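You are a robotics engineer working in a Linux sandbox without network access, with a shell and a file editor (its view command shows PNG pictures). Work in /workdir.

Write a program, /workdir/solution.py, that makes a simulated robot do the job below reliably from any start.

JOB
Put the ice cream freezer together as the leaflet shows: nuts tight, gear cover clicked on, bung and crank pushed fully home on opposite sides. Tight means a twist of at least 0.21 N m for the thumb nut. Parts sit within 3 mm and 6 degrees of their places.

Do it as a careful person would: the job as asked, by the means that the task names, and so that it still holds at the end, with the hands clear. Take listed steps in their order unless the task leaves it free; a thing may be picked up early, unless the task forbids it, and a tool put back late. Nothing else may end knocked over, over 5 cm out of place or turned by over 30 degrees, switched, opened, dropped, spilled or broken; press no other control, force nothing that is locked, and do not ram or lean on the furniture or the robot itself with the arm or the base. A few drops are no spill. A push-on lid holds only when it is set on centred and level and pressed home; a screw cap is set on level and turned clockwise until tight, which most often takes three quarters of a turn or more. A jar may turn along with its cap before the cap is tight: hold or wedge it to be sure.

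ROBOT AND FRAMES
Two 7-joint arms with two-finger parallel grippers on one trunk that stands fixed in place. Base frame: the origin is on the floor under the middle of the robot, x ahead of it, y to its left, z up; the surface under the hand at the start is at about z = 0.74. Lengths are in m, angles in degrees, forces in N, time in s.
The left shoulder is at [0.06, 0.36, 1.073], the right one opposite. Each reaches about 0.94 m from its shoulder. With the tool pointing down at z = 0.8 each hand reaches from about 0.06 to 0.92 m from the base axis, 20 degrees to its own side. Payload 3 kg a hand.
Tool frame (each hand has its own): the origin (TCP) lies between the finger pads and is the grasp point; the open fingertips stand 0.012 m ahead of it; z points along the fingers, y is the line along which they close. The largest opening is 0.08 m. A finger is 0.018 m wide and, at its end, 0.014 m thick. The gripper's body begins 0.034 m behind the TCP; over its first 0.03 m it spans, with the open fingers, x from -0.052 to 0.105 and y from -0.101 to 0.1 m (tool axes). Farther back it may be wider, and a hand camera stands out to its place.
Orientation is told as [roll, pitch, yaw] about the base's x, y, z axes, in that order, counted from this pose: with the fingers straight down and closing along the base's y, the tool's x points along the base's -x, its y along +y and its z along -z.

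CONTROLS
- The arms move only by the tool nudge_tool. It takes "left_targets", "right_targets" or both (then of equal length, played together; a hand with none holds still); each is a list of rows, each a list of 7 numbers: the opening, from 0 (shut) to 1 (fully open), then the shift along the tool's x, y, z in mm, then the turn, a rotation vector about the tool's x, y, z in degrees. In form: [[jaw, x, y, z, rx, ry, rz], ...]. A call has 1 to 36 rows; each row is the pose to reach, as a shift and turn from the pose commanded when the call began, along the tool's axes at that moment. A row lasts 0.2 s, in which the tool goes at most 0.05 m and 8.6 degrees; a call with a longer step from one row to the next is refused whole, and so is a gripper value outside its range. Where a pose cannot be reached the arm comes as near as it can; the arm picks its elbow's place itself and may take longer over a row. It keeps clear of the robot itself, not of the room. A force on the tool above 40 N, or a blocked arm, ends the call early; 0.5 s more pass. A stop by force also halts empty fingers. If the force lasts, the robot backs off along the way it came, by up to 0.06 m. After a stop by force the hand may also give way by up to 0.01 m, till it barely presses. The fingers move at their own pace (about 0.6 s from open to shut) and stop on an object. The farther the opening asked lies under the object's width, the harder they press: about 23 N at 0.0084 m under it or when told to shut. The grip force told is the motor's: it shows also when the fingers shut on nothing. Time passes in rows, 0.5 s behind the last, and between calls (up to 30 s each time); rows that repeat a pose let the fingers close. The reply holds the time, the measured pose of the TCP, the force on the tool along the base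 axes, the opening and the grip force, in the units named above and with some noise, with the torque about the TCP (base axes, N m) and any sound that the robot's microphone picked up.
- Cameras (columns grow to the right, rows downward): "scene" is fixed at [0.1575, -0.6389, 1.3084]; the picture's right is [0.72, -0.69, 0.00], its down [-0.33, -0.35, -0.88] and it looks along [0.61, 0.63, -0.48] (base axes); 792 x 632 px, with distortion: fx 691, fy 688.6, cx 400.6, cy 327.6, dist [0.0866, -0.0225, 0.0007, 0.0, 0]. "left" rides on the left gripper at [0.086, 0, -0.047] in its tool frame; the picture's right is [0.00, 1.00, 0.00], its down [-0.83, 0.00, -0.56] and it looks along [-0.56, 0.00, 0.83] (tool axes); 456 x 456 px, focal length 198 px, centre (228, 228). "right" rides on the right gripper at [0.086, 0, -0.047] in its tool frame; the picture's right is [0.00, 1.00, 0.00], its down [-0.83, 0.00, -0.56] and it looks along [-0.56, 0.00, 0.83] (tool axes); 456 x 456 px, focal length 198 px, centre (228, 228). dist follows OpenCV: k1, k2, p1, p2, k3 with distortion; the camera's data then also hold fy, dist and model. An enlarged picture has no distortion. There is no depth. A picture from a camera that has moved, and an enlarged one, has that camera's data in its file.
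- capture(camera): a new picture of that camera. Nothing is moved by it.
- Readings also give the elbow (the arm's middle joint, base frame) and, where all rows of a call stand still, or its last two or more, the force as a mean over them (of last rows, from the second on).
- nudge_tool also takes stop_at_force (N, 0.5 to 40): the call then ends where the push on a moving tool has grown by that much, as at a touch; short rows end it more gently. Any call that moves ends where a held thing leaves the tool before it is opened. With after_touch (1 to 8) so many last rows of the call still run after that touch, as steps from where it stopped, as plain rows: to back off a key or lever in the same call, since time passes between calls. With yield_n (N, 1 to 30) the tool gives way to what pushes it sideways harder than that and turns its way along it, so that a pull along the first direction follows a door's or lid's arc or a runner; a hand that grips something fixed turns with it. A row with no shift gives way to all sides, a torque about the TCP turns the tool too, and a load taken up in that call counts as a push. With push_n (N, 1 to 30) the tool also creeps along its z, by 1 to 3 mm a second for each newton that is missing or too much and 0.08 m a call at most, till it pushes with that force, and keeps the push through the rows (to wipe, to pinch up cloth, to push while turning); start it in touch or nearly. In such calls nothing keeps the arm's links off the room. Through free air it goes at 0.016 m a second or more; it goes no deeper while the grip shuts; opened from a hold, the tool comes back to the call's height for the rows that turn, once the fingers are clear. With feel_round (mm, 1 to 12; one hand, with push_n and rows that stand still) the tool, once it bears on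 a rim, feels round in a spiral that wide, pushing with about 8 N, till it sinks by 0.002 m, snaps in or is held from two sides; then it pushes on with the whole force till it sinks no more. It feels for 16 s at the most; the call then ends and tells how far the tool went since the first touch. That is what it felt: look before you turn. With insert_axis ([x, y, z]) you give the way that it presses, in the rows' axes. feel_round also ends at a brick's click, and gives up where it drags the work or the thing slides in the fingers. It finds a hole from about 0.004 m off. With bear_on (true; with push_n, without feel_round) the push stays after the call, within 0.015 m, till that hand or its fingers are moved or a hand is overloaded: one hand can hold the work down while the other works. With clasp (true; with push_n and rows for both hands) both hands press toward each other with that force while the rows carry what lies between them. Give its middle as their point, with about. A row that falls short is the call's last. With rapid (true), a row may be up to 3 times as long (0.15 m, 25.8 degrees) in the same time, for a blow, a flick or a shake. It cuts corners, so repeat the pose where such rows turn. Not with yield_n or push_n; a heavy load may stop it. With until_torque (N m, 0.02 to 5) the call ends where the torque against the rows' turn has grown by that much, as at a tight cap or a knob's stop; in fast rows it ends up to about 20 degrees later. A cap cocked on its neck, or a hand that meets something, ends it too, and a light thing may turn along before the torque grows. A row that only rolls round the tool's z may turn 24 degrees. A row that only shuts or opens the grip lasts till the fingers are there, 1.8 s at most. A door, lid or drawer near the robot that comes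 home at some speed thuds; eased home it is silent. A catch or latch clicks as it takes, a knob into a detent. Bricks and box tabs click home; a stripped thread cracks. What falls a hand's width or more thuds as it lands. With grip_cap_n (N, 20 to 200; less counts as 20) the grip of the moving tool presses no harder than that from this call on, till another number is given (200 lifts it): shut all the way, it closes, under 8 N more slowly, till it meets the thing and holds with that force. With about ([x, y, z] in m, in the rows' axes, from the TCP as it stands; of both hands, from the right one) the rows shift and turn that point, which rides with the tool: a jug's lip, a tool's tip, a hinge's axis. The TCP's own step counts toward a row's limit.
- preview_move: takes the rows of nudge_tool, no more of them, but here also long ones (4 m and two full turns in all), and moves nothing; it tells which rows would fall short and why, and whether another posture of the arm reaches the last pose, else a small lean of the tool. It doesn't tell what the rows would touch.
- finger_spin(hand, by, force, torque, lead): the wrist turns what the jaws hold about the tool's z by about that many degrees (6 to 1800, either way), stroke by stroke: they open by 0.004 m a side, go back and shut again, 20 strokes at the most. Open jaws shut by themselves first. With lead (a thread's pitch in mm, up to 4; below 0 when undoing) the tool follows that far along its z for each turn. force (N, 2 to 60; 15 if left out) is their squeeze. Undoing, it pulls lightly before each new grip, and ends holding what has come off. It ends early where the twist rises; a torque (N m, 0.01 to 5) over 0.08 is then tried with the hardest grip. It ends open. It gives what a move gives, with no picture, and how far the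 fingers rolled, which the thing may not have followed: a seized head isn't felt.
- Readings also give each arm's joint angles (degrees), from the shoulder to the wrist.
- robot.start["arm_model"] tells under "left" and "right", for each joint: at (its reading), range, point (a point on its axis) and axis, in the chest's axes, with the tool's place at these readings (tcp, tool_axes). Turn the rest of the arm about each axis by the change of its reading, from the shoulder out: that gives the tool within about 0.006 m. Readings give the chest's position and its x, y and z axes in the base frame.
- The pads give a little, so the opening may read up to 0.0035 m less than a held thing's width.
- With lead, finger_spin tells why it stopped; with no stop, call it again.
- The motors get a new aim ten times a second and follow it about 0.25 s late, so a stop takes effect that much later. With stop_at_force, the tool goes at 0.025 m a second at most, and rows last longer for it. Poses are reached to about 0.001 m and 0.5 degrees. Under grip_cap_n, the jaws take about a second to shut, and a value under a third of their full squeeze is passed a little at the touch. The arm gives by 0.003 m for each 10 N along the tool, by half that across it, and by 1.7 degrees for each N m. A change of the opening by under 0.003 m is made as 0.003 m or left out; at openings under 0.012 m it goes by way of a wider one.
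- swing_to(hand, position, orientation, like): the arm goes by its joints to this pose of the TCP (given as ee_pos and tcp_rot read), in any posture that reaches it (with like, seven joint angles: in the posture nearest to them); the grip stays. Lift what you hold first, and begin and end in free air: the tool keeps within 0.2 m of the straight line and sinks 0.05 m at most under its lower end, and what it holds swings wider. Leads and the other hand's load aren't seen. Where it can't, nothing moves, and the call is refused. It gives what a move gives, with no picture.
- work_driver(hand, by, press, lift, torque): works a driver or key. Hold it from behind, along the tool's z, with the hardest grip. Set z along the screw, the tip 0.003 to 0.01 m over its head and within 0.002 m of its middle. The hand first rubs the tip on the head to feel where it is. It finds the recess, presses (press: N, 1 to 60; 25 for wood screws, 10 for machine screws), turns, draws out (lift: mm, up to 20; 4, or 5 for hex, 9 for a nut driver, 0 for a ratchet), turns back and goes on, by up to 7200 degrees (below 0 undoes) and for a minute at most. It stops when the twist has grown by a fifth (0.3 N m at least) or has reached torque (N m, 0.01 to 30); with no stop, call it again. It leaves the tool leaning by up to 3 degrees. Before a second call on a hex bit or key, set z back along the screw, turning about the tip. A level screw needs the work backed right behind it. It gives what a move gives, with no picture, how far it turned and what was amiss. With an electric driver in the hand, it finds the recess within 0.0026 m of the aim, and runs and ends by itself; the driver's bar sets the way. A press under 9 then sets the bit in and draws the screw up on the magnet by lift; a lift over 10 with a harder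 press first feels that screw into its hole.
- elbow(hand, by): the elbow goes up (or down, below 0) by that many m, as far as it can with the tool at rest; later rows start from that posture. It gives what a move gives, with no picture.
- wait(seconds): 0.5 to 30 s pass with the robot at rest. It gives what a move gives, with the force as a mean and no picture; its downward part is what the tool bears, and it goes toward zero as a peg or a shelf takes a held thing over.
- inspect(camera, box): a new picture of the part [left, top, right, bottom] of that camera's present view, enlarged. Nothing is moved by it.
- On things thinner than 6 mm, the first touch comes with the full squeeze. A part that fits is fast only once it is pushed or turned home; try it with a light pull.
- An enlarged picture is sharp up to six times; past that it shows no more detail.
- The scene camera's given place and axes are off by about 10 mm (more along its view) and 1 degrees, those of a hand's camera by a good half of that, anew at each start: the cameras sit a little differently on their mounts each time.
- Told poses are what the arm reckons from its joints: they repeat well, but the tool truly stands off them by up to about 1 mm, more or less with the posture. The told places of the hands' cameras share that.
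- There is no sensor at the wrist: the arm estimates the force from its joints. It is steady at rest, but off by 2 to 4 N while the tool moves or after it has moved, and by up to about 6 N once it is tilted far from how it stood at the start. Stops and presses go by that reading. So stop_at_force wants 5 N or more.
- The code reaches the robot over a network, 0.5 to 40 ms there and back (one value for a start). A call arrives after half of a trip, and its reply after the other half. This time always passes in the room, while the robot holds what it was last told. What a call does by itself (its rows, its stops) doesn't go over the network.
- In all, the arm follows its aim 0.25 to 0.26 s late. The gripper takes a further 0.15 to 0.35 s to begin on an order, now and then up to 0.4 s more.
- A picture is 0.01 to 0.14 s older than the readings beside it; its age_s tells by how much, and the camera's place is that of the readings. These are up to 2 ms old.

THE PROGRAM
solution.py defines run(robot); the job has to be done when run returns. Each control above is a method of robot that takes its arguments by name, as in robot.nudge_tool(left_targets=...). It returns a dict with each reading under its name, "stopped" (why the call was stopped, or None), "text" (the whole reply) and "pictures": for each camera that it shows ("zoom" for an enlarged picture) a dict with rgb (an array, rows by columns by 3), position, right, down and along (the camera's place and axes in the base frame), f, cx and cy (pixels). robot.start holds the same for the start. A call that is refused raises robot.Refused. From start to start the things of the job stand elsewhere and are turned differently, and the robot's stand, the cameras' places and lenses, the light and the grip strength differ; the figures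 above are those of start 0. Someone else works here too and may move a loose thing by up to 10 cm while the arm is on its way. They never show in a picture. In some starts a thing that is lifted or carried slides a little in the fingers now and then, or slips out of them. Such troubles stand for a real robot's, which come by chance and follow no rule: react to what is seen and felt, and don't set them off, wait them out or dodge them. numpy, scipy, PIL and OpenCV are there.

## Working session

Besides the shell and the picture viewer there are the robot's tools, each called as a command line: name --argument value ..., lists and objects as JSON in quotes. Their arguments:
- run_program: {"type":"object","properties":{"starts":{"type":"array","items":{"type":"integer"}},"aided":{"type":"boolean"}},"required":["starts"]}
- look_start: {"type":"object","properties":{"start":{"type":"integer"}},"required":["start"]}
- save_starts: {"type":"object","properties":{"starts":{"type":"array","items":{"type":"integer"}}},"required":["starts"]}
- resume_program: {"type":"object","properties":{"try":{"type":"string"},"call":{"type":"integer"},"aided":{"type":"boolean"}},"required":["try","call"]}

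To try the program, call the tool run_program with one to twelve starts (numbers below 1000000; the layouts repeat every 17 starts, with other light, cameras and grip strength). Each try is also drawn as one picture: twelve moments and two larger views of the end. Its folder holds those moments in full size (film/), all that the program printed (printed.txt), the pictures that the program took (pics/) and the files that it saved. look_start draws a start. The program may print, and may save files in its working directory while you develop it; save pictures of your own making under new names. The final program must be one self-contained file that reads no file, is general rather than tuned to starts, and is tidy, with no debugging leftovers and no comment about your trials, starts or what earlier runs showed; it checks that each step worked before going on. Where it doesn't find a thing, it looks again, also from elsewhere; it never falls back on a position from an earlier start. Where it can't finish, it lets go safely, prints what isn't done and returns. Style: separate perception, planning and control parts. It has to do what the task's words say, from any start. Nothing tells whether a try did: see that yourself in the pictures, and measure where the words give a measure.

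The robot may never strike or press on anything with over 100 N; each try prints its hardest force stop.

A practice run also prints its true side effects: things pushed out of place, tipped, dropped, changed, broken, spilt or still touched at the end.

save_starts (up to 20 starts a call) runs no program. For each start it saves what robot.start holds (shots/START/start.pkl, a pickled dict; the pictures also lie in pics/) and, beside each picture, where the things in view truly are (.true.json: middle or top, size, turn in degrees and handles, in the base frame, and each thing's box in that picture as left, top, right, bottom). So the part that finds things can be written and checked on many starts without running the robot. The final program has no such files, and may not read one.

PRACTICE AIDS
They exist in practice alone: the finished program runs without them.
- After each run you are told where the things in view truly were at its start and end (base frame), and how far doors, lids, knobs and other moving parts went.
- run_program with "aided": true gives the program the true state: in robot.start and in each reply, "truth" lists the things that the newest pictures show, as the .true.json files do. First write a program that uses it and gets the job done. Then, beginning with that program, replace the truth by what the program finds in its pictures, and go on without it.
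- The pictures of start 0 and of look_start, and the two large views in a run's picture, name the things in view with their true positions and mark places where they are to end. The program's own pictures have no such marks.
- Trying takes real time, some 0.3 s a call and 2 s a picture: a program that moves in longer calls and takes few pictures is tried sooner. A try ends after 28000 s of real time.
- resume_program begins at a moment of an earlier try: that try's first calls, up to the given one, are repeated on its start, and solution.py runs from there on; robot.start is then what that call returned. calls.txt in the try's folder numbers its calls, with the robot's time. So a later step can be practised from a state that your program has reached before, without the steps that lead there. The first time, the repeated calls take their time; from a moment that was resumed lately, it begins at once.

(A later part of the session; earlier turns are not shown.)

```bash
cd /workdir; ls; ls dev; wc -l dev/p*.py; cat dev/p1_*.py dev/p2_*.py
```

```text
dev
lay.py
pics
runs
shots
solution.py
start0
M0.pkl
base0.py
build.py
e1.py
e2.py
e3.py
e4.py
harness.py
load.py
m1.pkl
m1.py
m2.py
m3.py
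m4.py
m5.py
m6.py
m7.py
m8.py
meas.py
mont.py
p1_geometry.py
p2_parts.py
p3_perception.py
p4_planning.py
p5_control.py
p6_job.py
shapes_par.py
t1.py
t2.py
t3.py
vm.py
x.py
  239 dev/p1_geometry.py
  220 dev/p2_parts.py
  533 dev/p3_perception.py
  200 dev/p4_planning.py
   84 dev/p5_control.py
  236 dev/p6_job.py
 1512 total
import functools
import itertools
from dataclasses import dataclass, field

import cv2
import numpy as np
from scipy.spatial import cKDTree
from scipy.spatial.transform import Rotation

# ----------------------------------------------------------------------------
# Geometry: poses are 4 x 4 matrices, lengths are in m, angles in degrees
# ----------------------------------------------------------------------------

MM = 0.001
X, Y, Z = np.eye(3)


def unit(v):
    v = np.asarray(v, float)
    return v / (np.linalg.norm(v, axis=-1, keepdims=True) + 1e-12)


def pose(position=(0, 0, 0), axes=None):
    T = np.eye(4)
    T[:3, 3] = position
    if axes is not None:
        T[:3, :3] = axes
    return T


def shift(x=0.0, y=0.0, z=0.0):
    return pose((x, y, z))


def turn(axis, degrees):
    return pose(axes=Rotation.from_rotvec(np.asarray(axis, float) * degrees, degrees=True).as_matrix())


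def twist(v):
    """Pose made of a shift and a rotation vector (radians)."""
    return pose(v[:3], Rotation.from_rotvec(v[3:]).as_matrix())


def inverse(T):
    return pose(-T[:3, :3].T @ T[:3, 3], T[:3, :3].T)


def apply(T, points):
    return np.asarray(points, float) @ T[:3, :3].T + T[:3, 3]


def moved(T, offset):
    """The pose shifted along the base axes."""
    return pose(offset) @ T


def rotation_of(T):
    return Rotation.from_matrix(T[:3, :3]).as_rotvec(degrees=True)


def heading(T):
    return float(np.degrees(np.arctan2(T[1, 0], T[0, 0])))


def lean(T):
    return float(np.degrees(np.arccos(np.clip(T[2, 2], -1, 1))))


def wrap(degrees, period=360.0):
    return (degrees + period / 2) % period - period / 2


def apart(A, B):
    """Distance and angle between two poses."""
    D = inverse(A) @ B
    return float(np.linalg.norm(D[:3, 3])), float(np.linalg.norm(rotation_of(D)))


def between(A, B, share):
    D = inverse(A) @ B
    return A @ twist(share * np.r_[D[:3, 3], np.radians(rotation_of(D))])


def flat(x, y, z, yaw=0.0):
    return shift(x, y, z) @ turn(Z, yaw)


ALONG_X = turn(Y, 90)


class Shape:
    """A part as solids (boxes and bodies of revolution) and as the edges that show in pictures.

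    All measures given to it are in mm.
    """

    def __init__(self):
        self.boxes, self.lathes = [], []
        self.points, self.tangents, self.outlines = [], [], []

    def box(self, low, high, colour, frame=None):
        frame = np.eye(4) if frame is None else frame
        self.boxes.append((frame, np.array(low) * MM, np.array(high) * MM, colour))

    def lathe(self, profile, colour, frame=None):
        """The profile lists (radius, height) and runs out along the bottom, up, and back in."""
        frame = np.eye(4) if frame is None else frame
        self.lathes.append((frame, np.array(profile, float) * MM, colour))

    def _edge(self, points, tangents, frame):
        frame = np.eye(4) if frame is None else frame
        self.points.append(apply(frame, points * MM))
        self.tangents.append(tangents @ frame[:3, :3].T)

    def ring(self, radius, height, count, frame=None):
        a = (np.arange(count) + 0.5) * 2 * np.pi / count
        c, s = np.cos(a), np.sin(a)
        self._edge(np.c_[radius * c, radius * s, np.full(count, height)], np.c_[-s, c, 0 * a], frame)

    def line(self, a, b, count, frame=None):
        a, b = np.array(a, float), np.array(b, float)
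        share = (np.arange(count)[:, None] + 1.0) / (count + 1.0)
        self._edge(a + share * (b - a), np.tile(unit(b - a), (count, 1)), frame)

    def loop(self, corners, count, frame=None):
        for a, b in zip(corners, list(corners[1:]) + [corners[0]]):
            self.line(a, b, count, frame)

    def outline(self, low, high, count, frame=None):
        """The two contour lines of a cone between two (radius, height) pairs."""
        frame = np.eye(4) if frame is None else frame
        self.outlines.append((frame, np.array(low) * MM, np.array(high) * MM, count))

    def edges(self, eye):
        """Points and tangents of all edges as seen from the eye (in the part's frame)."""
        points, tangents = list(self.points), list(self.tangents)
        for frame, (r0, z0), (r1, z1), count in self.outlines:
            e = apply(inverse(frame), eye)
            radius_at_eye = r0 + (r1 - r0) * (e[2] - z0) / (z1 - z0)
            if abs(radius_at_eye) >= np.hypot(e[0], e[1]):
                continue
            half = np.arccos(radius_at_eye / np.hypot(e[0], e[1]))
            share = (np.arange(count)[:, None] + 1.0) / (count + 1.0)
            for a in np.arctan2(e[1], e[0]) + np.array([half, -half]):
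                ends = apply(frame, [[r * np.cos(a), r * np.sin(a), z] for r, z in ((r0, z0), (r1, z1))])
                points.append(ends[0] + share * (ends[1] - ends[0]))
                tangents.append(np.tile(unit(ends[1] - ends[0]), (count, 1)))
        return np.vstack(points), np.vstack(tangents)

    def hides(self, points, eye, slack=1.5 * MM):
        """Which of the points this shape hides from the eye."""
        hidden = np.zeros(len(points), bool)
        length = np.linalg.norm(eye - points, axis=1)
        centre, radius = self.ball()
        if np.linalg.norm(np.cross(centre - points, unit(eye - points)), axis=1).min() > radius:
            return hidden
        for frame, low, high, _ in self.boxes:
            back = inverse(frame)
            o = apply(back, points)
            d = unit(apply(back, eye) - o) + 1e-9
            t0, t1 = (low + 0.2 * MM - o) / d, (high - 0.2 * MM - o) / d
            enter, leave = np.minimum(t0, t1).max(1), np.maximum(t0, t1).min(1)
            hidden |= (enter < leave) & (leave > slack) & (enter < length)
        for frame, profile, _ in self.lathes:
            back = inverse(frame)
            o = apply(back, points)
            d = unit(apply(back, eye) - o) + 1e-9
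            for (r0, z0), (r1, z1) in zip(profile[:-1], profile[1:]):
                if abs(z1 - z0) < 1e-6:
                    t = (z0 - o[:, 2]) / d[:, 2]
                    r = np.hypot(o[:, 0] + t * d[:, 0], o[:, 1] + t * d[:, 1])
                    hidden |= (t > slack) & (t < length) & (r > min(r0, r1)) & (r < max(r0, r1))
                    continue
                slope = (r1 - r0) / (z1 - z0)
                r = r0 + slope * (o[:, 2] - z0)
                a = d[:, 0] ** 2 + d[:, 1] ** 2 - (slope * d[:, 2]) ** 2 + 1e-12
                b = o[:, 0] * d[:, 0] + o[:, 1] * d[:, 1] - r * slope * d[:, 2]
                root = b * b - a * (o[:, 0] ** 2 + o[:, 1] ** 2 - r * r)
                for sign in (-1, 1):
                    t = (-b + sign * np.sqrt(np.maximum(root, 0))) / a
                    z = o[:, 2] + t * d[:, 2]
                    hidden |= (root > 1e-7) & (t > slack) & (t < length) & (z > min(z0, z1)) & (z < max(z0, z1))
        return hidden

    @functools.cache
    def hulls(self):
        """For each solid, points that span it."""
        found = [apply(frame, list(itertools.product(*zip(low, high)))) for frame, low, high, _ in self.boxes]
        for frame, profile, _ in self.lathes:
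            found.append(apply(frame, [(r * np.cos(a), r * np.sin(a), z)
                                       for r, z in profile for a in np.arange(16) * np.pi / 8]))
        return found

    @functools.cache
    def ball(self):
        """Middle and radius of a ball round the shape."""
        points = np.vstack(self.hulls())
        centre = (points.min(0) + points.max(0)) / 2
        return centre, float(np.linalg.norm(points - centre, axis=1).max())

    @functools.cache
    def skin(self, spacing=4 * MM):
        """Points on the surface, with their normals and colours."""
        points, normals, colours = [], [], []

        def add(frame, p, n, colour):
            points.append(apply(frame, p))
            normals.append(np.broadcast_to(n, p.shape) @ frame[:3, :3].T)
            colours.extend([colour] * len(p))

        def ticks(a, b):
            count = max(1, int(np.ceil(abs(b - a) / spacing)))
            return a + (b - a) * (np.arange(count) + 0.5) / count

        for frame, low, high, colour in self.boxes:
            for k, (side, sign) in itertools.product(range(3), ((low, -1), (high, 1))):
                axes = [[side[k]] if i == k else ticks(low[i], high[i]) for i in range(3)]
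                add(frame, np.array(list(itertools.product(*axes))), sign * np.eye(3)[k], colour)
        for frame, profile, colour in self.lathes:
            for a, b in zip(profile[:-1], profile[1:]):
                along, length = unit(b - a), np.linalg.norm(b - a)
                for r, z in a + ticks(0, length)[:, None] * along:
                    w = ticks(0, 2 * np.pi * max(r, 3 * MM)) / max(r, 3 * MM)
                    c, s = np.cos(w), np.sin(w)
                    add(frame, np.c_[r * c, r * s, 0 * w + z], np.c_[along[1] * c, along[1] * s, 0 * w - along[0]], colour)
        return np.vstack(points), np.vstack(normals), np.array(colours)

    def distance(self, points):
        """Distance from the points to the shape's boxes and solid cylinders; 0 inside them."""
        best = np.full(len(points), np.inf)
        for frame, low, high, _ in self.boxes:
            p = apply(inverse(frame), points)
            best = np.minimum(best, np.linalg.norm(np.maximum(np.maximum(low - p, p - high), 0), axis=1))
        for frame, profile, _ in self.lathes:
            p = apply(inverse(frame), points)
            out = np.maximum(np.hypot(p[:, 0], p[:, 1]) - profile[:, 0].max(), 0)
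            up = np.maximum(np.maximum(profile[:, 1].min() - p[:, 2], p[:, 2] - profile[:, 1].max()), 0)
            best = np.minimum(best, np.hypot(out, up))
        return best


# ----------------------------------------------------------------------------
# The parts, each in its own frame: z up from its foot, x toward the crank side
# ----------------------------------------------------------------------------

STUD_SPAN, STUD_TOP, LUG_TOP, RIM_TOP = 104.0, 199.0, 177.0, 165.0
SPOUT_END, SPOUT_HEIGHT = 110.0, 105.0
SOCKET_END, SOCKET_HEIGHT, FRAME_PLATE = 106.0, 21.0, 10.0


def square(half, z):
    return [(half, half, z), (-half, half, z), (-half, -half, z), (half, -half, z)]


def tub_shape():
    s = Shape()
    s.lathe([(0, 0), (79, 0), (90.5, RIM_TOP), (79.5, RIM_TOP), (68, 14), (0, 14)], "wood")
    corners = np.radians(11.25 + 22.5 * np.arange(16))
    for radius, z, count in ((91.8, RIM_TOP - 0.2, 4), (79.9, RIM_TOP - 0.2, 4), (81.3, 0, 2)):
        s.loop([(radius * np.cos(a), radius * np.sin(a), z) for a in corners], count)
    for angle in (90, -90, 0):
        lug = turn(Z, angle)
        s.box((84, -14, RIM_TOP), (116, 14, LUG_TOP), "green", lug)
        s.box((88, -10, 130), (99, 10, RIM_TOP), "green", lug)
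        s.loop([(84.2, -13.7, 176.8), (115.8, -13.7, 176.8), (115.8, 13.7, 176.8), (84.2, 13.7, 176.8)], 5, lug)
        if angle:
            stud = lug @ shift(STUD_SPAN * MM)
            s.lathe([(3, LUG_TOP), (3, STUD_TOP), (0, STUD_TOP)], "mirror", stud)
            s.outline((2.9, LUG_TOP + 1), (2.9, STUD_TOP - 1), 10, stud)
            s.ring(2.2, STUD_TOP, 10, stud)
    spout = shift(z=SPOUT_HEIGHT * MM) @ turn(Y, -90)
    s.lathe([(10.9, 85), (10.9, SPOUT_END), (6, SPOUT_END), (6, 85)], "brass", spout)
    s.outline((10.9, 90), (10.9, SPOUT_END), 8, spout)
    s.ring(10.9, SPOUT_END, 24, spout)
    s.ring(7.7, SPOUT_END, 16, spout)
    s.lathe([(58, 14), (58, 32), (55, 32), (47, 14)], "mirror")
    s.ring(58.3, 32, 24)
    s.ring(54.9, 32, 24)
    return s


@functools.cache
def lugs_shape():
    """What stands above the tub's rim."""
    s = Shape()
    for angle in (90, -90, 0):
        s.box((84, -14, 130), (116, 14, LUG_TOP), "green", turn(Z, angle))
    for side in (1, -1):
        s.box((-3, side * STUD_SPAN - 3, LUG_TOP), (3, side * STUD_SPAN + 3, STUD_TOP), "mirror")
    return s


def bung_shape():
    s = Shape()
    peg = shift(z=10 * MM) @ ALONG_X
    s.box((-18, -10, 0), (0, 10, 20), "wood")
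    s.lathe([(6, 0), (6, 16), (4.3, 18.8), (0, 18.8)], "wood", peg)
    s.outline((6, 0), (6, 16), 8, peg)
    s.ring(4.3, 18.8, 14, peg)
    for j in (9.4, -9.4):
        for k in (9.4, -9.4):
            s.line((-18, j, 10 + k), (0, j, 10 + k), 5)
        for x in (-17.6, -0.6):
            s.line((x, j, 0), (x, j, 20), 5)
            s.line((x, -10, 10 + j), (x, 10, 10 + j), 5)
    return s


def can_shape():
    s = Shape()
    s.lathe([(0, 0), (46, 0), (46, 140), (44.4, 140)], "mirror")
    s.lathe([(44.4, 140), (44.4, 3), (0, 3)], "dark")
    s.ring(44.4, 140, 64)
    s.ring(46, 140, 32)
    s.outline((46, 5), (46, 140), 12)
    return s


def dasher_shape():
    s = Shape()
    s.lathe([(0, 0), (4.5, 0), (4.5, 170), (0, 170)], "mirror")
    s.box((-3.45, -3.45, 170), (3.45, 3.45, 194), "mirror")
    s.outline((4.5, 115), (4.5, 170), 12)
    for a, b in zip(square(3.45, 170), square(3.45, 192)):
        s.line(a, b, 6)
    s.loop(square(3.45, 192), 3)
    s.loop(square(1.5, 194), 2)
    for angle in (0, 90, 180, 270):
        wing, wooden = turn(Z, angle), angle % 180 == 90
        half = 2.5 if wooden else 1.6
        s.box((33, -half, 22), (40.5, half, 111), "wood" if wooden else "mirror", wing)
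        for z in (22, 63, 104):
            s.box((4, -1.6, z), (33, 1.6, z + 7), "mirror", wing)
        for j in (1, -1):
            s.line((6, j * 1.6, 111), (33, j * 1.6, 111), 6, wing)
            s.line((40.5, j * half, 24), (40.5, j * half, 111), 10, wing)
    return s


def block_shape():
    s = Shape()
    s.box((-45, -45, 0), (45, 45, 21), "wood")
    s.loop(square(45, 21), 14)
    s.loop(square(45, 0), 8)
    return s


def lid_shape():
    s = Shape()
    s.lathe([(5.3, 0), (51.5, 0), (51.5, 10), (49.2, 12), (15, 12), (15, 28), (5.3, 28), (5.3, 0)], "steel")
    s.ring(49.2, 12, 56)
    s.ring(15, 28, 24)
    s.ring(15, 12, 24)
    s.ring(5.3, 28, 24)
    s.outline((15, 12), (15, 28), 4)
    return s


def frame_shape():
    s = Shape()
    plate, end, top = FRAME_PLATE, SOCKET_END, 30
    s.lathe([(5.6, 0), (37, 0), (37, 21.2), (32.9, 21.2), (32.9, plate), (5.6, plate), (5.6, 0)], "green")
    for radius, z, count in ((37, 21.2, 40), (32.9, 21.2, 40), (32.9, plate, 30), (5.6, plate, 20), (37, 0, 30)):
        s.ring(radius, z, count)
    for k in (1, -1):
        s.box((-14, min(k * 35, k * 118), 0), (14, max(k * 35, k * 118), plate), "green")
        for z in (0, plate):
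            s.line((-14, k * 118, z), (14, k * 118, z), 6)
            for j in (14, -14):
                s.line((j, k * 38, z), (j, k * 118, z), 12)
        s.ring(3.6, plate, 14, shift(y=k * STUD_SPAN * MM))
        s.line((40.4, k * 9, top), (end, k * 9, top), 12)
        s.line((38, k * 11, 0), (end, k * 11, 0), 12)
        s.line((end, k * 9, plate), (end, k * 9, top), 5)
    s.loop([(end, j, SOCKET_HEIGHT + k) for j, k, _ in square(6, 0)], 4)
    s.box((36, -11, 0), (end, 11, 12), "green")
    s.box((40.4, -9, 12), (end, 9, top), "green")
    for x in (40.4, end):
        s.line((x, -9, top), (x, 9, top), 6)
    return s


def nut_shape():
    s = Shape()
    s.lathe([(3.2, 0), (9, 0), (9, 4), (13.7, 4), (13.7, 14), (13, 15), (3.2, 15), (3.2, 0)], "brass")
    s.ring(13.1, 15, 32)
    s.ring(3.2, 15, 24)
    return s


def gear_shape():
    s = Shape()
    s.lathe([(0, 0), (28.5, 0), (28.5, 2), (19.2, 6.6), (0, 6.6)], "brass")
    s.box((-9.6, -9.6, 6), (9.6, 9.6, 22), "brass")
    s.loop(square(9.6, 22), 7)
    s.loop(square(3.85, 22), 6)
    s.ring(19.2, 6.6, 24)
    s.ring(28, 1.5, 24)
    for a, b in zip(square(9.6, 8), square(9.6, 22)):
        s.line(a, b, 4)
    return s


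def cover_shape():
    s = Shape()
    dome = [(37.3, 4.2), (36.2, 12.8), (30.1, 20.3), (11.8, 28.5), (11.8, 40)]
    s.lathe([(0, 0), (32, 0), (32, 4.2), *dome, (10.3, 41.5), (0, 41.5)], "green")
    for low, high in zip(dome, dome[1:]):
        s.outline(low, high, 4)
    s.ring(*dome[0], 40)
    s.ring(*dome[1], 16)
    s.ring(*dome[2], 24)
    s.ring(11, 41, 24)
    return s


def crank_shape():
    """The shank points along -x from the hub's face and the arm hangs along -z."""
    s = Shape()
    s.box((-38, -4, -4), (0, 4, 4), "mirror")
    for j in (4, -4):
        s.line((-38, j, -4), (-38, j, 4), 3)
        s.line((-38, -4, j), (-38, 4, j), 3)
        for k in (4, -4):
            s.line((-38, j, k), (0, j, k), 8)
    s.lathe([(0, 0), (12, 0), (12, 26), (0, 26)], "green", ALONG_X)
    s.outline((12, 1), (12, 25), 6, ALONG_X)
    s.ring(11.5, 0, 20, ALONG_X)
    s.ring(11.5, 25.6, 20, ALONG_X)
    s.box((19, -7, -80), (25, 7, -10), "green")
    for x, y in itertools.product((18.5, 25), (7, -7)):
        s.line((x, y, -14), (x, y, -60), 8)
    handle = shift(z=-72 * MM) @ ALONG_X
    profile = [(0, 25), (7, 25), (11.8, 33.5), (11.8, 86), (7, 95.5), (0, 95.5)]
    s.lathe(profile, "red", handle)
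    for a, b, count in zip(profile[1:4], profile[2:5], (3, 12, 3)):
        s.outline(a, b, count, handle)
    s.ring(7, 95.5, 14, handle)
    return s


@functools.cache
def hand_shape(gap, whole=True):
    """A hand in its tool frame, with the fingers this far apart."""
    s = Shape()
    half = gap / MM / 2
    for side in (turn(Z, 0), turn(Z, 180)):
        s.box((-9, half, -8), (9, half + 14, 12), "finger", side)
        s.box((-10, half + 4, -20), (10, half + 21, -8), "finger", side)
        s.box((-11, half + 4, -34), (11, half + 27, -20), "finger", side)
    s.box((-22, -103, -110), (22, 104, -34), "body")
    if whole:
        s.box((-32, -80, -108), (32, 80, -44), "body")
        s.box((-53, -25, -81), (-30, 25, -42), "body")
        s.box((72, -15, -83), (112, 15, -46), "body")
        s.box((25, -6, -98), (80, 6, -70), "body")
        s.box((-32, -95, -152), (32, 100, -108), "body")
        s.lathe([(0, -290), (47, -290), (47, -105), (0, -105)], "body")
    return s
```

```bash
cd /workdir; cat dev/p3_*.py
```

```text
# ----------------------------------------------------------------------------
# Perception: finds the parts in the hand cameras' pictures by colour and edges
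# ----------------------------------------------------------------------------

SIDES = ("left", "right")
TABLE = 0.74
TABLE_AREA = (0.52, 1.10, -0.53, 0.73)
CAMERA = pose((0.086, 0, -0.047), np.c_[Y, unit((-0.827, 0, -0.562)), unit((-0.562, 0, 0.827))])
CAMERA_SIZE, CAMERA_FOCAL = 456, 198.0
MOUNT_SPREAD = np.array([5 * MM] * 3 + [0.01] * 3)
ARM_SPREAD = 0.4 * MM
COLOURS = ("wood", "brass", "green", "red", "steel", "dark")


def spread(xy=0.0, z=0.0, tilt=0.0, yaw=0.0):
    """How far a pose may be off, given in mm and degrees."""
    return np.r_[np.broadcast_to(xy, 2) * MM, z * MM, np.radians(np.broadcast_to(tilt, 2)), np.radians(yaw)] + 1e-6


def ramp(value, low, high):
    return np.clip((value - low) / (high - low), 0, 1)


@dataclass(eq=False)
class Thing:
    """A part and what is known of its place. It rests on its carrier: the table, a hand or a part."""

    name: str
    shape: Shape
    period: float
    mark: tuple
    mark_radius: float
    mark_colour: str
    rest: np.ndarray = field(default_factory=pose)
    carrier: object = None
    local: np.ndarray = None

    @property
    def known(self):
        return self.local is not None

    @property
    def pose(self):
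        return self.local if self.carrier is None else self.carrier.pose @ self.local

    @property
    def position(self):
        return self.pose[:3, 3]

    @property
    def middle(self):
        return apply(self.pose, self.shape.ball()[0])

    @property
    def outline(self):
        return apply(self.pose, np.vstack(self.shape.hulls()))

    @property
    def yaw(self):
        return heading(self.pose @ inverse(self.rest))

    @property
    def holder(self):
        """The side of the hand that holds it, if any."""
        return getattr(self.carrier, "side", None)

    def put(self, where, carrier=None):
        self.carrier = carrier
        self.local = where if carrier is None or where is None else inverse(carrier.pose) @ where

    def lying(self, x, y, yaw):
        """Its pose on the table, with its mark at x, y."""
        mark = apply(self.rest, np.array(self.mark) * MM)
        return flat(x, y, TABLE, yaw) @ shift(-mark[0], -mark[1]) @ self.rest


def make_things():
    things = [
        Thing("tub", tub_shape(), 360, (0, 0, 120), 70, "wood"),
        Thing("frame", frame_shape(), 360, (0, 0, 12), 34, "green"),
        Thing("cover", cover_shape(), 0, (0, 0, 22), 30, "green"),
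        Thing("crank", crank_shape(), 360, (60, 0, -72), 12, "red", shift(z=12 * MM) @ turn(X, 90)),
        Thing("block", block_shape(), 90, (0, 0, 21), 42, "wood"),
        Thing("dasher", dasher_shape(), 180, (0, 0, 17), 42, "wood", shift(z=4 * MM)),
        Thing("can", can_shape(), 0, (0, 0, 140), 40, "dark"),
        Thing("lid", lid_shape(), 0, (0, 0, 12), 46, "steel"),
        Thing("gear", gear_shape(), 90, (0, 0, 8), 26, "brass"),
        Thing("bung", bung_shape(), 360, (-4, 0, 16), 11, "wood"),
        Thing("first nut", nut_shape(), 0, (0, 0, 13), 12, "brass"),
        Thing("second nut", nut_shape(), 0, (0, 0, 13), 12, "brass"),
    ]
    return {thing.name: thing for thing in things}


@dataclass(eq=False)
class Stance:
    """Where the hands stood for some pictures, and how far the camera's arm was truly off."""

    side: str
    tools: dict
    gaps: dict
    offset: np.ndarray = field(default_factory=lambda: np.zeros(3))


class View:
    """One picture, with its colour and edge maps."""

    def __init__(self, picture, stance):
        self.stance, self.side = stance, stance.side
        self.rgb = np.asarray(picture["rgb"])
        axes = Rotation.from_matrix(np.c_[picture["right"], picture["down"], picture["along"]]).as_matrix()
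        self.told = pose(picture["position"], axes)
        self.focal, self.centre = picture["f"], np.array([picture["cx"], picture["cy"]]) - 0.5
        self.size = np.array(self.rgb.shape[1::-1])
        self.image = cv2.GaussianBlur(16 * np.sqrt(self.rgb.astype(np.float32) + 4), (0, 0), 0.8)
        self.noise = float(np.median(np.linalg.norm(self.image[::3, 2::3] - self.image[::3, :-2:3], axis=2))) / 2
        self.table_colour = None
        self._colours, self._edges, self._reduced = None, None, {}

    def reduced(self, factor):
        """The same picture with fewer pixels."""
        if factor <= 1:
            return self
        if factor not in self._reduced:
            size = self.size // factor
            rgb = cv2.resize(self.rgb[:size[1] * factor, :size[0] * factor], size, interpolation=cv2.INTER_AREA)
            cx, cy = (self.centre + 0.5) / factor
            right, down, along, position = self.told[:3].T
            view = View(dict(rgb=rgb, right=right, down=down, along=along, position=position,
                             f=self.focal / factor, cx=cx, cy=cy), self.stance)
            view.table_colour, view.noise = self.table_colour, self.noise
            self._reduced[factor] = view
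        return self._reduced[factor]

    def logs(self):
        """Red against green, blue against green, and brightness."""
        v = np.log(cv2.GaussianBlur(self.rgb.astype(np.float32), (0, 0), 0.7) + 6)
        return np.dstack([v[..., 0] - v[..., 1], v[..., 2] - v[..., 1], v.max(2)])

    def colour(self, name):
        if self._colours is None:
            logs = self.logs()
            a, b = logs[..., 0] - self.table_colour[0], logs[..., 1] - self.table_colour[1]
            bare = (abs(a) < 0.04) & (abs(b) < 0.04)
            light = logs[..., 2] - (np.median(logs[..., 2][bare]) if bare.mean() > 0.05 else self.table_colour[2])
            red = ramp(a + b, 0.3, 0.55)
            grey = ramp(a - b, 0.04, 0.1) * (1 - ramp(a - b, 0.3, 0.45)) * ramp(a, -0.04, 0.0)
            maps = {
                "wood": ramp(a, 0.08, 0.16) * ramp(-b, 0.1, 0.2) * (1 - ramp(-a - b, 0.25, 0.45)) * (1 - red),
                "brass": ramp(a, -0.02, 0.06) * ramp(-b, 0.15, 0.3) * ramp(-a - b, 0.08, 0.22),
                "green": ramp(-a, 0.02, 0.12) * ramp(-b, 0.05, 0.13),
                "red": red,
                "steel": grey * ramp(light, -0.45, -0.15),
                "dark": grey * ramp(-light, 0.1, 0.45),
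            }
            maps["brass"] = np.maximum(maps["brass"], 0.5 * ramp(self.rgb[..., :2].min(2), 235, 250))
            self._colours = {key: (255 * value).astype(np.uint8) for key, value in maps.items()}
        return self._colours[name]

    def edge_maps(self):
        """How strong an edge runs near each pixel, for eight directions of its normal."""
        if self._edges is None:
            gx, gy = (cv2.Sobel(self.image, cv2.CV_32F, i, 1 - i, scale=1 / 8) for i in (1, 0))
            xx, xy, yy = (gx * gx).sum(2), (gx * gy).sum(2), (gy * gy).sum(2)
            angles = np.arange(8) * np.pi / 8
            along = [np.sqrt(np.maximum(c * c * xx + 2 * c * s * xy + s * s * yy, 0))
                     for c, s in zip(np.cos(angles), np.sin(angles))]
            maps = [np.sqrt(ramp(along[k] - along[k - 4], 1.5 * self.noise, 1.5 * self.noise + 14)) for k in range(8)]
            self._edges = np.array([cv2.GaussianBlur(255 * m, (0, 0), 1.2) for m in maps]).astype(np.uint8)
        return self._edges

    def pixels(self, local):
        return local[..., :2] / np.maximum(local[..., 2:], 1e-3) * self.focal + self.centre

    def inside(self, uv, margin=3):
        return ((uv >= margin) & (uv < self.size - 1 - margin)).all(-1)

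    def lookup(self, uv):
        at = np.clip(np.rint(uv), 0, self.size - 1).astype(int)
        return at[..., 1], at[..., 0]


@dataclass
class Edges:
    """The edges of one part as measured in one picture."""

    thing: Thing
    view: View
    points: np.ndarray
    pixels: np.ndarray
    normals: np.ndarray
    found: np.ndarray
    scale: float


class Scene:
    """What is known of all parts and of the cameras' true places on the hands."""

    def __init__(self):
        self.things = make_things()
        self.mounts = {side: np.zeros(6) for side in SIDES}
        self.mount_weight = np.diag(np.tile(MOUNT_SPREAD, 2) ** -2.0)
        self.table_colours = {}

    def __getitem__(self, name):
        return self.things[name]

    def known(self, but=()):
        return [thing for thing in self.things.values() if thing.known and thing not in but]

    def view(self, picture, stance):
        view = View(picture, stance)
        if view.side not in self.table_colours:
            grid = np.mgrid[0.55:0.9:0.005, -0.5:0.7:0.005].reshape(2, -1).T
            uv = self.project(view, np.c_[grid, np.full(len(grid), TABLE)])
            samples = view.logs()[view.lookup(uv[view.inside(uv) & (uv[:, 1] < 0.6 * view.size[1])])]
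            self.table_colours[view.side] = np.median(samples, axis=0)
        view.table_colour = self.table_colours[view.side]
        return view

    def camera(self, view):
        return moved(view.told @ twist(self.mounts[view.side]), view.stance.offset)

    def project(self, view, points):
        return view.pixels(apply(inverse(self.camera(view)), points))

    def tool(self, view, side):
        tool = view.stance.tools[side]
        return moved(tool, view.stance.offset) if side == view.side else tool

    def pose_in(self, view, thing):
        return self.tool(view, thing.holder) @ thing.local if thing.holder else thing.pose

    def solids(self, view, but=()):
        found = [(thing.shape, self.pose_in(view, thing)) for thing in self.known(but)]
        for side in SIDES:
            found.append((hand_shape(round(view.stance.gaps[side], 3), side != view.side), self.tool(view, side)))
        return found

    def visible(self, view, thing, where, points):
        """Which of the part's points show in the picture when it stands there."""
        eye, world = self.camera(view)[:3, 3], apply(where, points)
        seen = view.inside(self.project(view, world))
        for shape, at in [(thing.shape, where)] + self.solids(view, but=[thing]):
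            if seen.any():
                back = inverse(at)
                seen[seen] = ~shape.hides(apply(back, world[seen]), apply(back, eye))
        return seen

    def edge_points(self, view, thing, where):
        points, tangents = thing.shape.edges(apply(inverse(where), self.camera(view)[:3, 3]))
        seen = self.visible(view, thing, where, points)
        return points[seen], tangents[seen]

    def face_points(self, view, thing, where):
        points, normals, colours = thing.shape.skin()
        toward = unit(apply(inverse(where), self.camera(view)[:3, 3]) - points)
        facing = np.random.RandomState(0).permutation(np.flatnonzero((toward * normals).sum(1) > 0.3))
        chosen = np.concatenate([facing[colours[facing] == name][:150] for name in COLOURS])
        chosen = chosen[self.visible(view, thing, where, points[chosen])]
        return points[chosen], colours[chosen]

    def normals(self, view, where, points, tangents):
        uv = self.project(view, apply(where, points))
        along = unit(self.project(view, apply(where, points + 0.1 * MM * tangents)) - uv)
        return uv, np.c_[-along[:, 1], along[:, 0]]

    def scale(self, view, point):
        """Pixels to the metre at that point."""
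        return view.focal / max(apply(inverse(self.camera(view)), point)[2], 0.02)

    # Searching

    def seeds(self, thing, views, count, step=4 * MM):
        """The places on the table that best show the colour of the part's mark."""
        x0, x1, y0, y1 = TABLE_AREA
        grid = np.moveaxis(np.mgrid[x0:x1:step, y0:y1:step], 0, -1)
        height = TABLE + apply(thing.rest, np.array(thing.mark) * MM)[2]
        points = np.dstack([grid, np.full(grid.shape[:2], height)])
        total, weight = np.zeros(grid.shape[:2]), np.zeros(grid.shape[:2])
        for view in views:
            covered = np.zeros(view.rgb.shape[:2], np.uint8)
            for shape, at in self.solids(view, but=[thing]):
                for corners in shape.hulls():
                    local = apply(inverse(self.camera(view)) @ at, corners)
                    if (local[:, 2] > 0.01).sum() > 2:
                        hull = cv2.convexHull(view.pixels(local[local[:, 2] > 0.01]).astype(np.int32))
                        cv2.fillConvexPoly(covered, hull, 1)
            uv = self.project(view, points)
            at = view.lookup(uv)
            usable = view.inside(uv) & (covered[at] == 0)
            total += usable * view.colour(thing.mark_colour)[at] / 255
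            weight += usable
        evidence = total / (weight + 0.3)
        radius = thing.mark_radius * MM / step
        evidence = cv2.GaussianBlur(evidence, (0, 0), 0.6 * radius) - 0.5 * cv2.GaussianBlur(evidence, (0, 0), 1.6 * radius)
        found = []
        while len(found) < count and evidence.max() > 0.05:
            at = np.unravel_index(evidence.argmax(), evidence.shape)
            found.append(grid[at])
            evidence[np.linalg.norm(grid - grid[at], axis=2) < max(thing.mark_radius, 18) * MM] = 0
        return found

    def match(self, thing, views, where, offsets):
        """How well edges and colours fit the part there, for each of the shifts."""
        total, weight = np.zeros(len(offsets)), 0.0
        for view in views:
            view = view.reduced(round(self.scale(view, apply(where, thing.shape.ball()[0])) / 900))
            points, tangents = self.edge_points(view, thing, where)
            if len(points) < 12:
                continue
            normals = self.normals(view, where, points, tangents)[1]
            bins = np.rint(np.arctan2(normals[:, 1], normals[:, 0]) * 8 / np.pi).astype(int) % 8
            rows, columns = view.lookup(self.project(view, apply(where, points) + offsets[:, None]))
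            score = view.edge_maps()[bins, rows, columns].mean(1) / 255
            faces, colours = self.face_points(view, thing, where)
            rows, columns = view.lookup(self.project(view, apply(where, faces) + offsets[:, None]))
            for name in set(colours):
                chosen = colours == name
                score += 0.5 * view.colour(name)[rows[:, chosen], columns[:, chosen]].sum(1) / 255 / len(faces)
            share = len(points) * min(self.scale(view, where[:3, 3]), 1500)
            total, weight = total + share * score, weight + share
        return total / (weight + 1e-9)

    def best_near(self, thing, views, place, reach, yaws):
        """The best pose on the table with the mark within reach of that place, and its score."""
        ticks = np.linspace(-reach, reach, 2 * int(np.clip(reach / (2 * MM), 2, 7)) + 1)
        offsets = np.array([(x, y, 0) for x in ticks for y in ticks])
        scores = np.array([self.match(thing, views, thing.lying(*place, yaw), offsets) for yaw in yaws])
        i, k = np.unravel_index(scores.argmax(), scores.shape)
        return place + offsets[k, :2], yaws[i], scores[i, k]

    def search_near(self, thing, views, place):
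        step = 15 if thing.name == "bung" else 10
        yaws = np.arange(0, thing.period, step) if thing.period else [0]
        place, yaw, _ = self.best_near(thing, views, place, max(0.5 * thing.mark_radius, 10) * MM, yaws)
        yaws = yaw + np.linspace(-0.6, 0.6, 7) * step if thing.period else [0]
        place, yaw, score = self.best_near(thing, views, place, 6 * MM, yaws)
        return thing.lying(*place, yaw), score

    def find(self, thing, views):
        """Searches the whole table for the part; tells whether it was found."""
        thing.put(None)
        best, best_score = None, 0.0
        for place in self.seeds(thing, views, 4):
            where = self.search_near(thing, self.best_views(views, np.r_[place, TABLE], 3), place)[0]
            thing.put(where)
            self.fit({thing: self.on_table(thing)}, views, (3, 2, 1))
            edges, colour = self.agreement(thing, views)
            if edges > 0.4 and colour > 0.4 and edges + 0.5 * colour > best_score:
                best, best_score = thing.pose, edges + 0.5 * colour
            thing.put(None)
            if best_score > 1.1:
                break
        thing.put(best)
        return thing.known

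    def find_dasher(self, views):
        """Looks for the dasher upright in its block."""
        dasher, block = self["dasher"], self["block"]
        dasher.put(None)
        if block.known:
            views = self.best_views(views, block.position + 0.1 * Z, 3)
            dasher.put(self.search_near(dasher, views, block.position[:2])[0], block)
            self.fit({dasher: spread(xy=1, yaw=10)}, views, (3, 2, 1))
            if self.agreement(dasher, views)[0] < 0.35:
                dasher.put(None)
        return dasher.known

    def confirm(self, thing, views):
        """Measures a part on the table anew; tells whether it still lies about where it was."""
        before, carrier = thing.pose, thing.carrier
        yaws = thing.yaw + (np.arange(-12, 13, 4) if thing.period else np.zeros(1))
        place, yaw, _ = self.best_near(thing, views, apply(before, np.array(thing.mark) * MM)[:2], 8 * MM, yaws)
        thing.put(thing.lying(*place, yaw), carrier)
        self.fit({thing: self.on_table(thing)}, views, (2.5, 1.5, 0.8), arm_spread=1e-6)
        if not self.shows(thing, views):
            thing.put(before, carrier)
            return False
        return True

    def shows(self, thing, views):
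        edges, colour = self.agreement(thing, views)
        return edges > 0.4 and colour > 0.3

    def best_views(self, views, point, count):
        showing = [view for view in views if view.inside(self.project(view, point), 12)]
        return sorted(showing, key=lambda view: -self.scale(view, point))[:count]

    @staticmethod
    def on_table(thing):
        return spread(xy=10, yaw=15 if thing.period else 0)

    # Fitting

    def measure(self, view, thing, reach):
        """Finds the part's edges in the picture, at most this many mm from where they are expected."""
        where = self.pose_in(view, thing)
        points, tangents = self.edge_points(view, thing, where)
        if len(points) < 6:
            return None
        uv, normals = self.normals(view, where, points, tangents)
        scale = self.scale(view, apply(where, points.mean(0)))
        span = int(max(2, reach * MM * scale)) + 1
        steps = np.arange(-span - 1, span + 2)
        profile = 0
        for aside in range(-2, 3):
            at = uv[:, None] + steps[None, :, None] * normals[:, None] + aside * normals[:, None, ::-1] * (1, -1)
            profile = profile + cv2.remap(view.image, at.astype(np.float32), None, cv2.INTER_LINEAR,
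                                          borderMode=cv2.BORDER_REPLICATE) / 5
        slope, steps = np.linalg.norm(profile[:, 2:] - profile[:, :-2], axis=2) / 2, steps[2:-2]
        before, here, after = slope[:, :-2], slope[:, 1:-1], slope[:, 2:]
        peak = (here > before) & (here >= after) & (here > 0.7 + 1.5 * view.noise)
        merit = peak * np.sqrt(here) * np.exp(-0.5 * (steps / (0.6 * span)) ** 2)
        at = np.arange(len(points)), merit.argmax(1)
        fine = np.clip(0.5 * (before[at] - after[at]) / (before[at] - 2 * here[at] + after[at] - 1e-6), -0.5, 0.5)
        return Edges(thing, view, points, uv + (steps[at[1]] + fine)[:, None] * normals, normals, merit[at] > 0, scale)

    def misses(self, edges):
        """How far the model's edges lie from the measured ones, in m."""
        world = apply(self.pose_in(edges.view, edges.thing), edges.points)
        return ((self.project(edges.view, world) - edges.pixels) * edges.normals).sum(1) / edges.scale

    def fit(self, spreads, views, reaches, calibrate=False, arm_spread=ARM_SPREAD):
        """Moves the parts, within their spreads, onto their edges in the pictures.

        A held part moves in its hand's frame. With calibrate, the cameras' mounts are fitted too.
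        """
        things, stances = list(spreads), list(dict.fromkeys(view.stance for view in views))
        columns = {thing: 12 + 6 * i + np.arange(6) for i, thing in enumerate(things)}
        columns.update({stance: 12 + 6 * len(things) + 3 * i + np.arange(3) for i, stance in enumerate(stances)})
        columns.update({side: 6 * i + np.arange(6) for i, side in enumerate(SIDES)})
        prior = np.diag(np.concatenate([[1e-7] * 12, *spreads.values(), [arm_spread] * 3 * len(stances)]) ** -2.0)
        if calibrate:
            prior[:12, :12] = self.mount_weight
        gone = np.concatenate([np.zeros(12 + 6 * len(things))] + [stance.offset for stance in stances])
        for reach in reaches:
            measured = [edges for view in views for thing in things if (edges := self.measure(view, thing, reach))]
            for loosening in (3.0, 1.5, 1.0):
                weight, pull = prior.copy(), -prior @ gone
                for edges in measured:
                    used, jacobian = self.jacobian(edges, columns)
                    miss = self.misses(edges)
                    grain = max(0.15 * MM, 0.4 / edges.scale)
                    trust = edges.found / (1 + (miss / loosening / max(1.5 * grain, reach * MM / 3)) ** 2) ** 2
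                    trust /= grain ** 2 * (2 + len(miss) / 30)
                    weight[np.ix_(used, used)] += jacobian.T @ (jacobian * trust[:, None])
                    pull[used] -= jacobian.T @ (trust * miss)
                step = np.linalg.solve(weight, pull)
                gone += step
                for side in SIDES:
                    self.mounts[side] = self.mounts[side] + calibrate * step[columns[side]]
                for stance in stances:
                    stance.offset = stance.offset + step[columns[stance]]
                for thing in things:
                    if thing.holder:
                        thing.local = twist(step[columns[thing]]) @ thing.local
                    else:
                        at = pose(thing.position)
                        thing.put(at @ twist(step[columns[thing]]) @ inverse(at) @ thing.pose, thing.carrier)
        return np.linalg.inv(np.linalg.inv(weight)[:12, :12])

    def jacobian(self, edges, columns):
        view, thing = edges.view, edges.thing
        camera, where = self.camera(view), self.pose_in(view, thing)
        world = apply(where, edges.points)
        local = apply(inverse(camera), world)
        across = np.c_[edges.normals, -(edges.normals * local[:, :2]).sum(1) / local[:, 2]]
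        across *= view.focal / local[:, 2:] / edges.scale
        way = across @ camera[:3, :3].T
        pivot = self.tool(view, thing.holder) if thing.holder else pose(where[:3, 3])
        jacobian = np.c_[way @ pivot[:3, :3], np.cross(world - pivot[:3, 3], way) @ pivot[:3, :3],
                         -across, -np.cross(local, across), -way * (thing.holder != view.side)]
        return np.r_[columns[thing], columns[view.side], columns[view.stance]], jacobian

    def agreement(self, thing, views):
        """The shares of the part's edges and of its faces that the pictures bear out."""
        edge_hits, face_hits = [], []
        for view in views:
            edges = self.measure(view, thing, 1.0)
            if edges:
                near = abs(self.misses(edges)) < max(0.6 * MM, 0.9 / edges.scale)
                edge_hits.append((edges.found & near, min(edges.scale, 2000)))
                where = self.pose_in(view, thing)
                faces, colours = self.face_points(view, thing, where)
                rows, columns = view.lookup(self.project(view, apply(where, faces)))
                hits = [view.colour(name)[row, column] / 255 for name, row, column in zip(colours, rows, columns)]
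                face_hits.append((hits, min(edges.scale, 2000)))
        return tuple(sum(np.sum(hits) * w for hits, w in kind) / (sum(len(hits) * w for hits, w in kind) + 5000)
                     for kind in (edge_hits, face_hits))

    def calibrate(self, things, views):
        """Learns where the cameras truly sit from parts seen in several stances."""
        spreads = {thing: self.on_table(thing) for thing in things}
        self.mount_weight = self.fit(spreads, views, (2, 1, 0.7), calibrate=True)

    def find_tub(self, views):
        """Finds the tub and a first guess of the cameras' mounts; tells whether it was found."""
        tub = self["tub"]
        tub.put(None)
        for place in self.seeds(tub, views, 1):
            showing = self.best_views(views, np.r_[place, TABLE + 0.12], 12)
            stances = {view.stance: [other for other in showing if other.stance is view.stance] for view in showing}
            poses = [self.search_near(tub, group[:1], place)[0] for group in stances.values()]
            yaws = np.array([heading(where) for where in poses])
            agreeing = abs(wrap(yaws[:, None] - yaws)) < 10
            yaw = yaws[agreeing.sum(1).argmax()]
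            places = np.array([self.best_near(tub, group[:1], place, 30 * MM, [yaw])[0] for group in stances.values()])
            tub.put(flat(*np.median(places, axis=0), TABLE, yaw))
            for stance, seen_at in zip(stances, places):
                stance.offset = np.r_[tub.position[:2] - seen_at, 0]
            spreads = {tub: self.on_table(tub)}
            self.fit(spreads, showing, (6, 4, 3, 2), arm_spread=10 * MM)
            turns = [tub.pose @ turn(Z, 22.5 * k) for k in range(16)]
            tub.put(max(turns, key=lambda where: self.match(tub, showing, where, np.zeros((1, 3)))[0]))
            self.fit(spreads, showing, (3, 2, 1), calibrate=True)
            if min(self.agreement(tub, showing)) < 0.4:
                tub.put(None)
        return tub.known


def box_round(points, margin=8 * MM):
    """The square of a hand camera's view that holds these points (in its frame); None if none shows."""
    points = points[points[:, 2] > 0.03]
    uv = points[:, :2] / points[:, 2:] * CAMERA_FOCAL + CAMERA_SIZE / 2
    if not ((uv > 0) & (uv < CAMERA_SIZE)).all(1).any():
        return None
    low, high = np.clip(uv.min(0), 0, CAMERA_SIZE), np.clip(uv.max(0), 0, CAMERA_SIZE)
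    half = int(np.clip((high - low).max() / 2 + CAMERA_FOCAL * margin / points[:, 2].mean(), CAMERA_SIZE / 12, CAMERA_SIZE / 2))
    middle = np.clip(np.rint((low + high) / 2), half, CAMERA_SIZE - half)
    return [*(middle - half), *(middle + half)]
```

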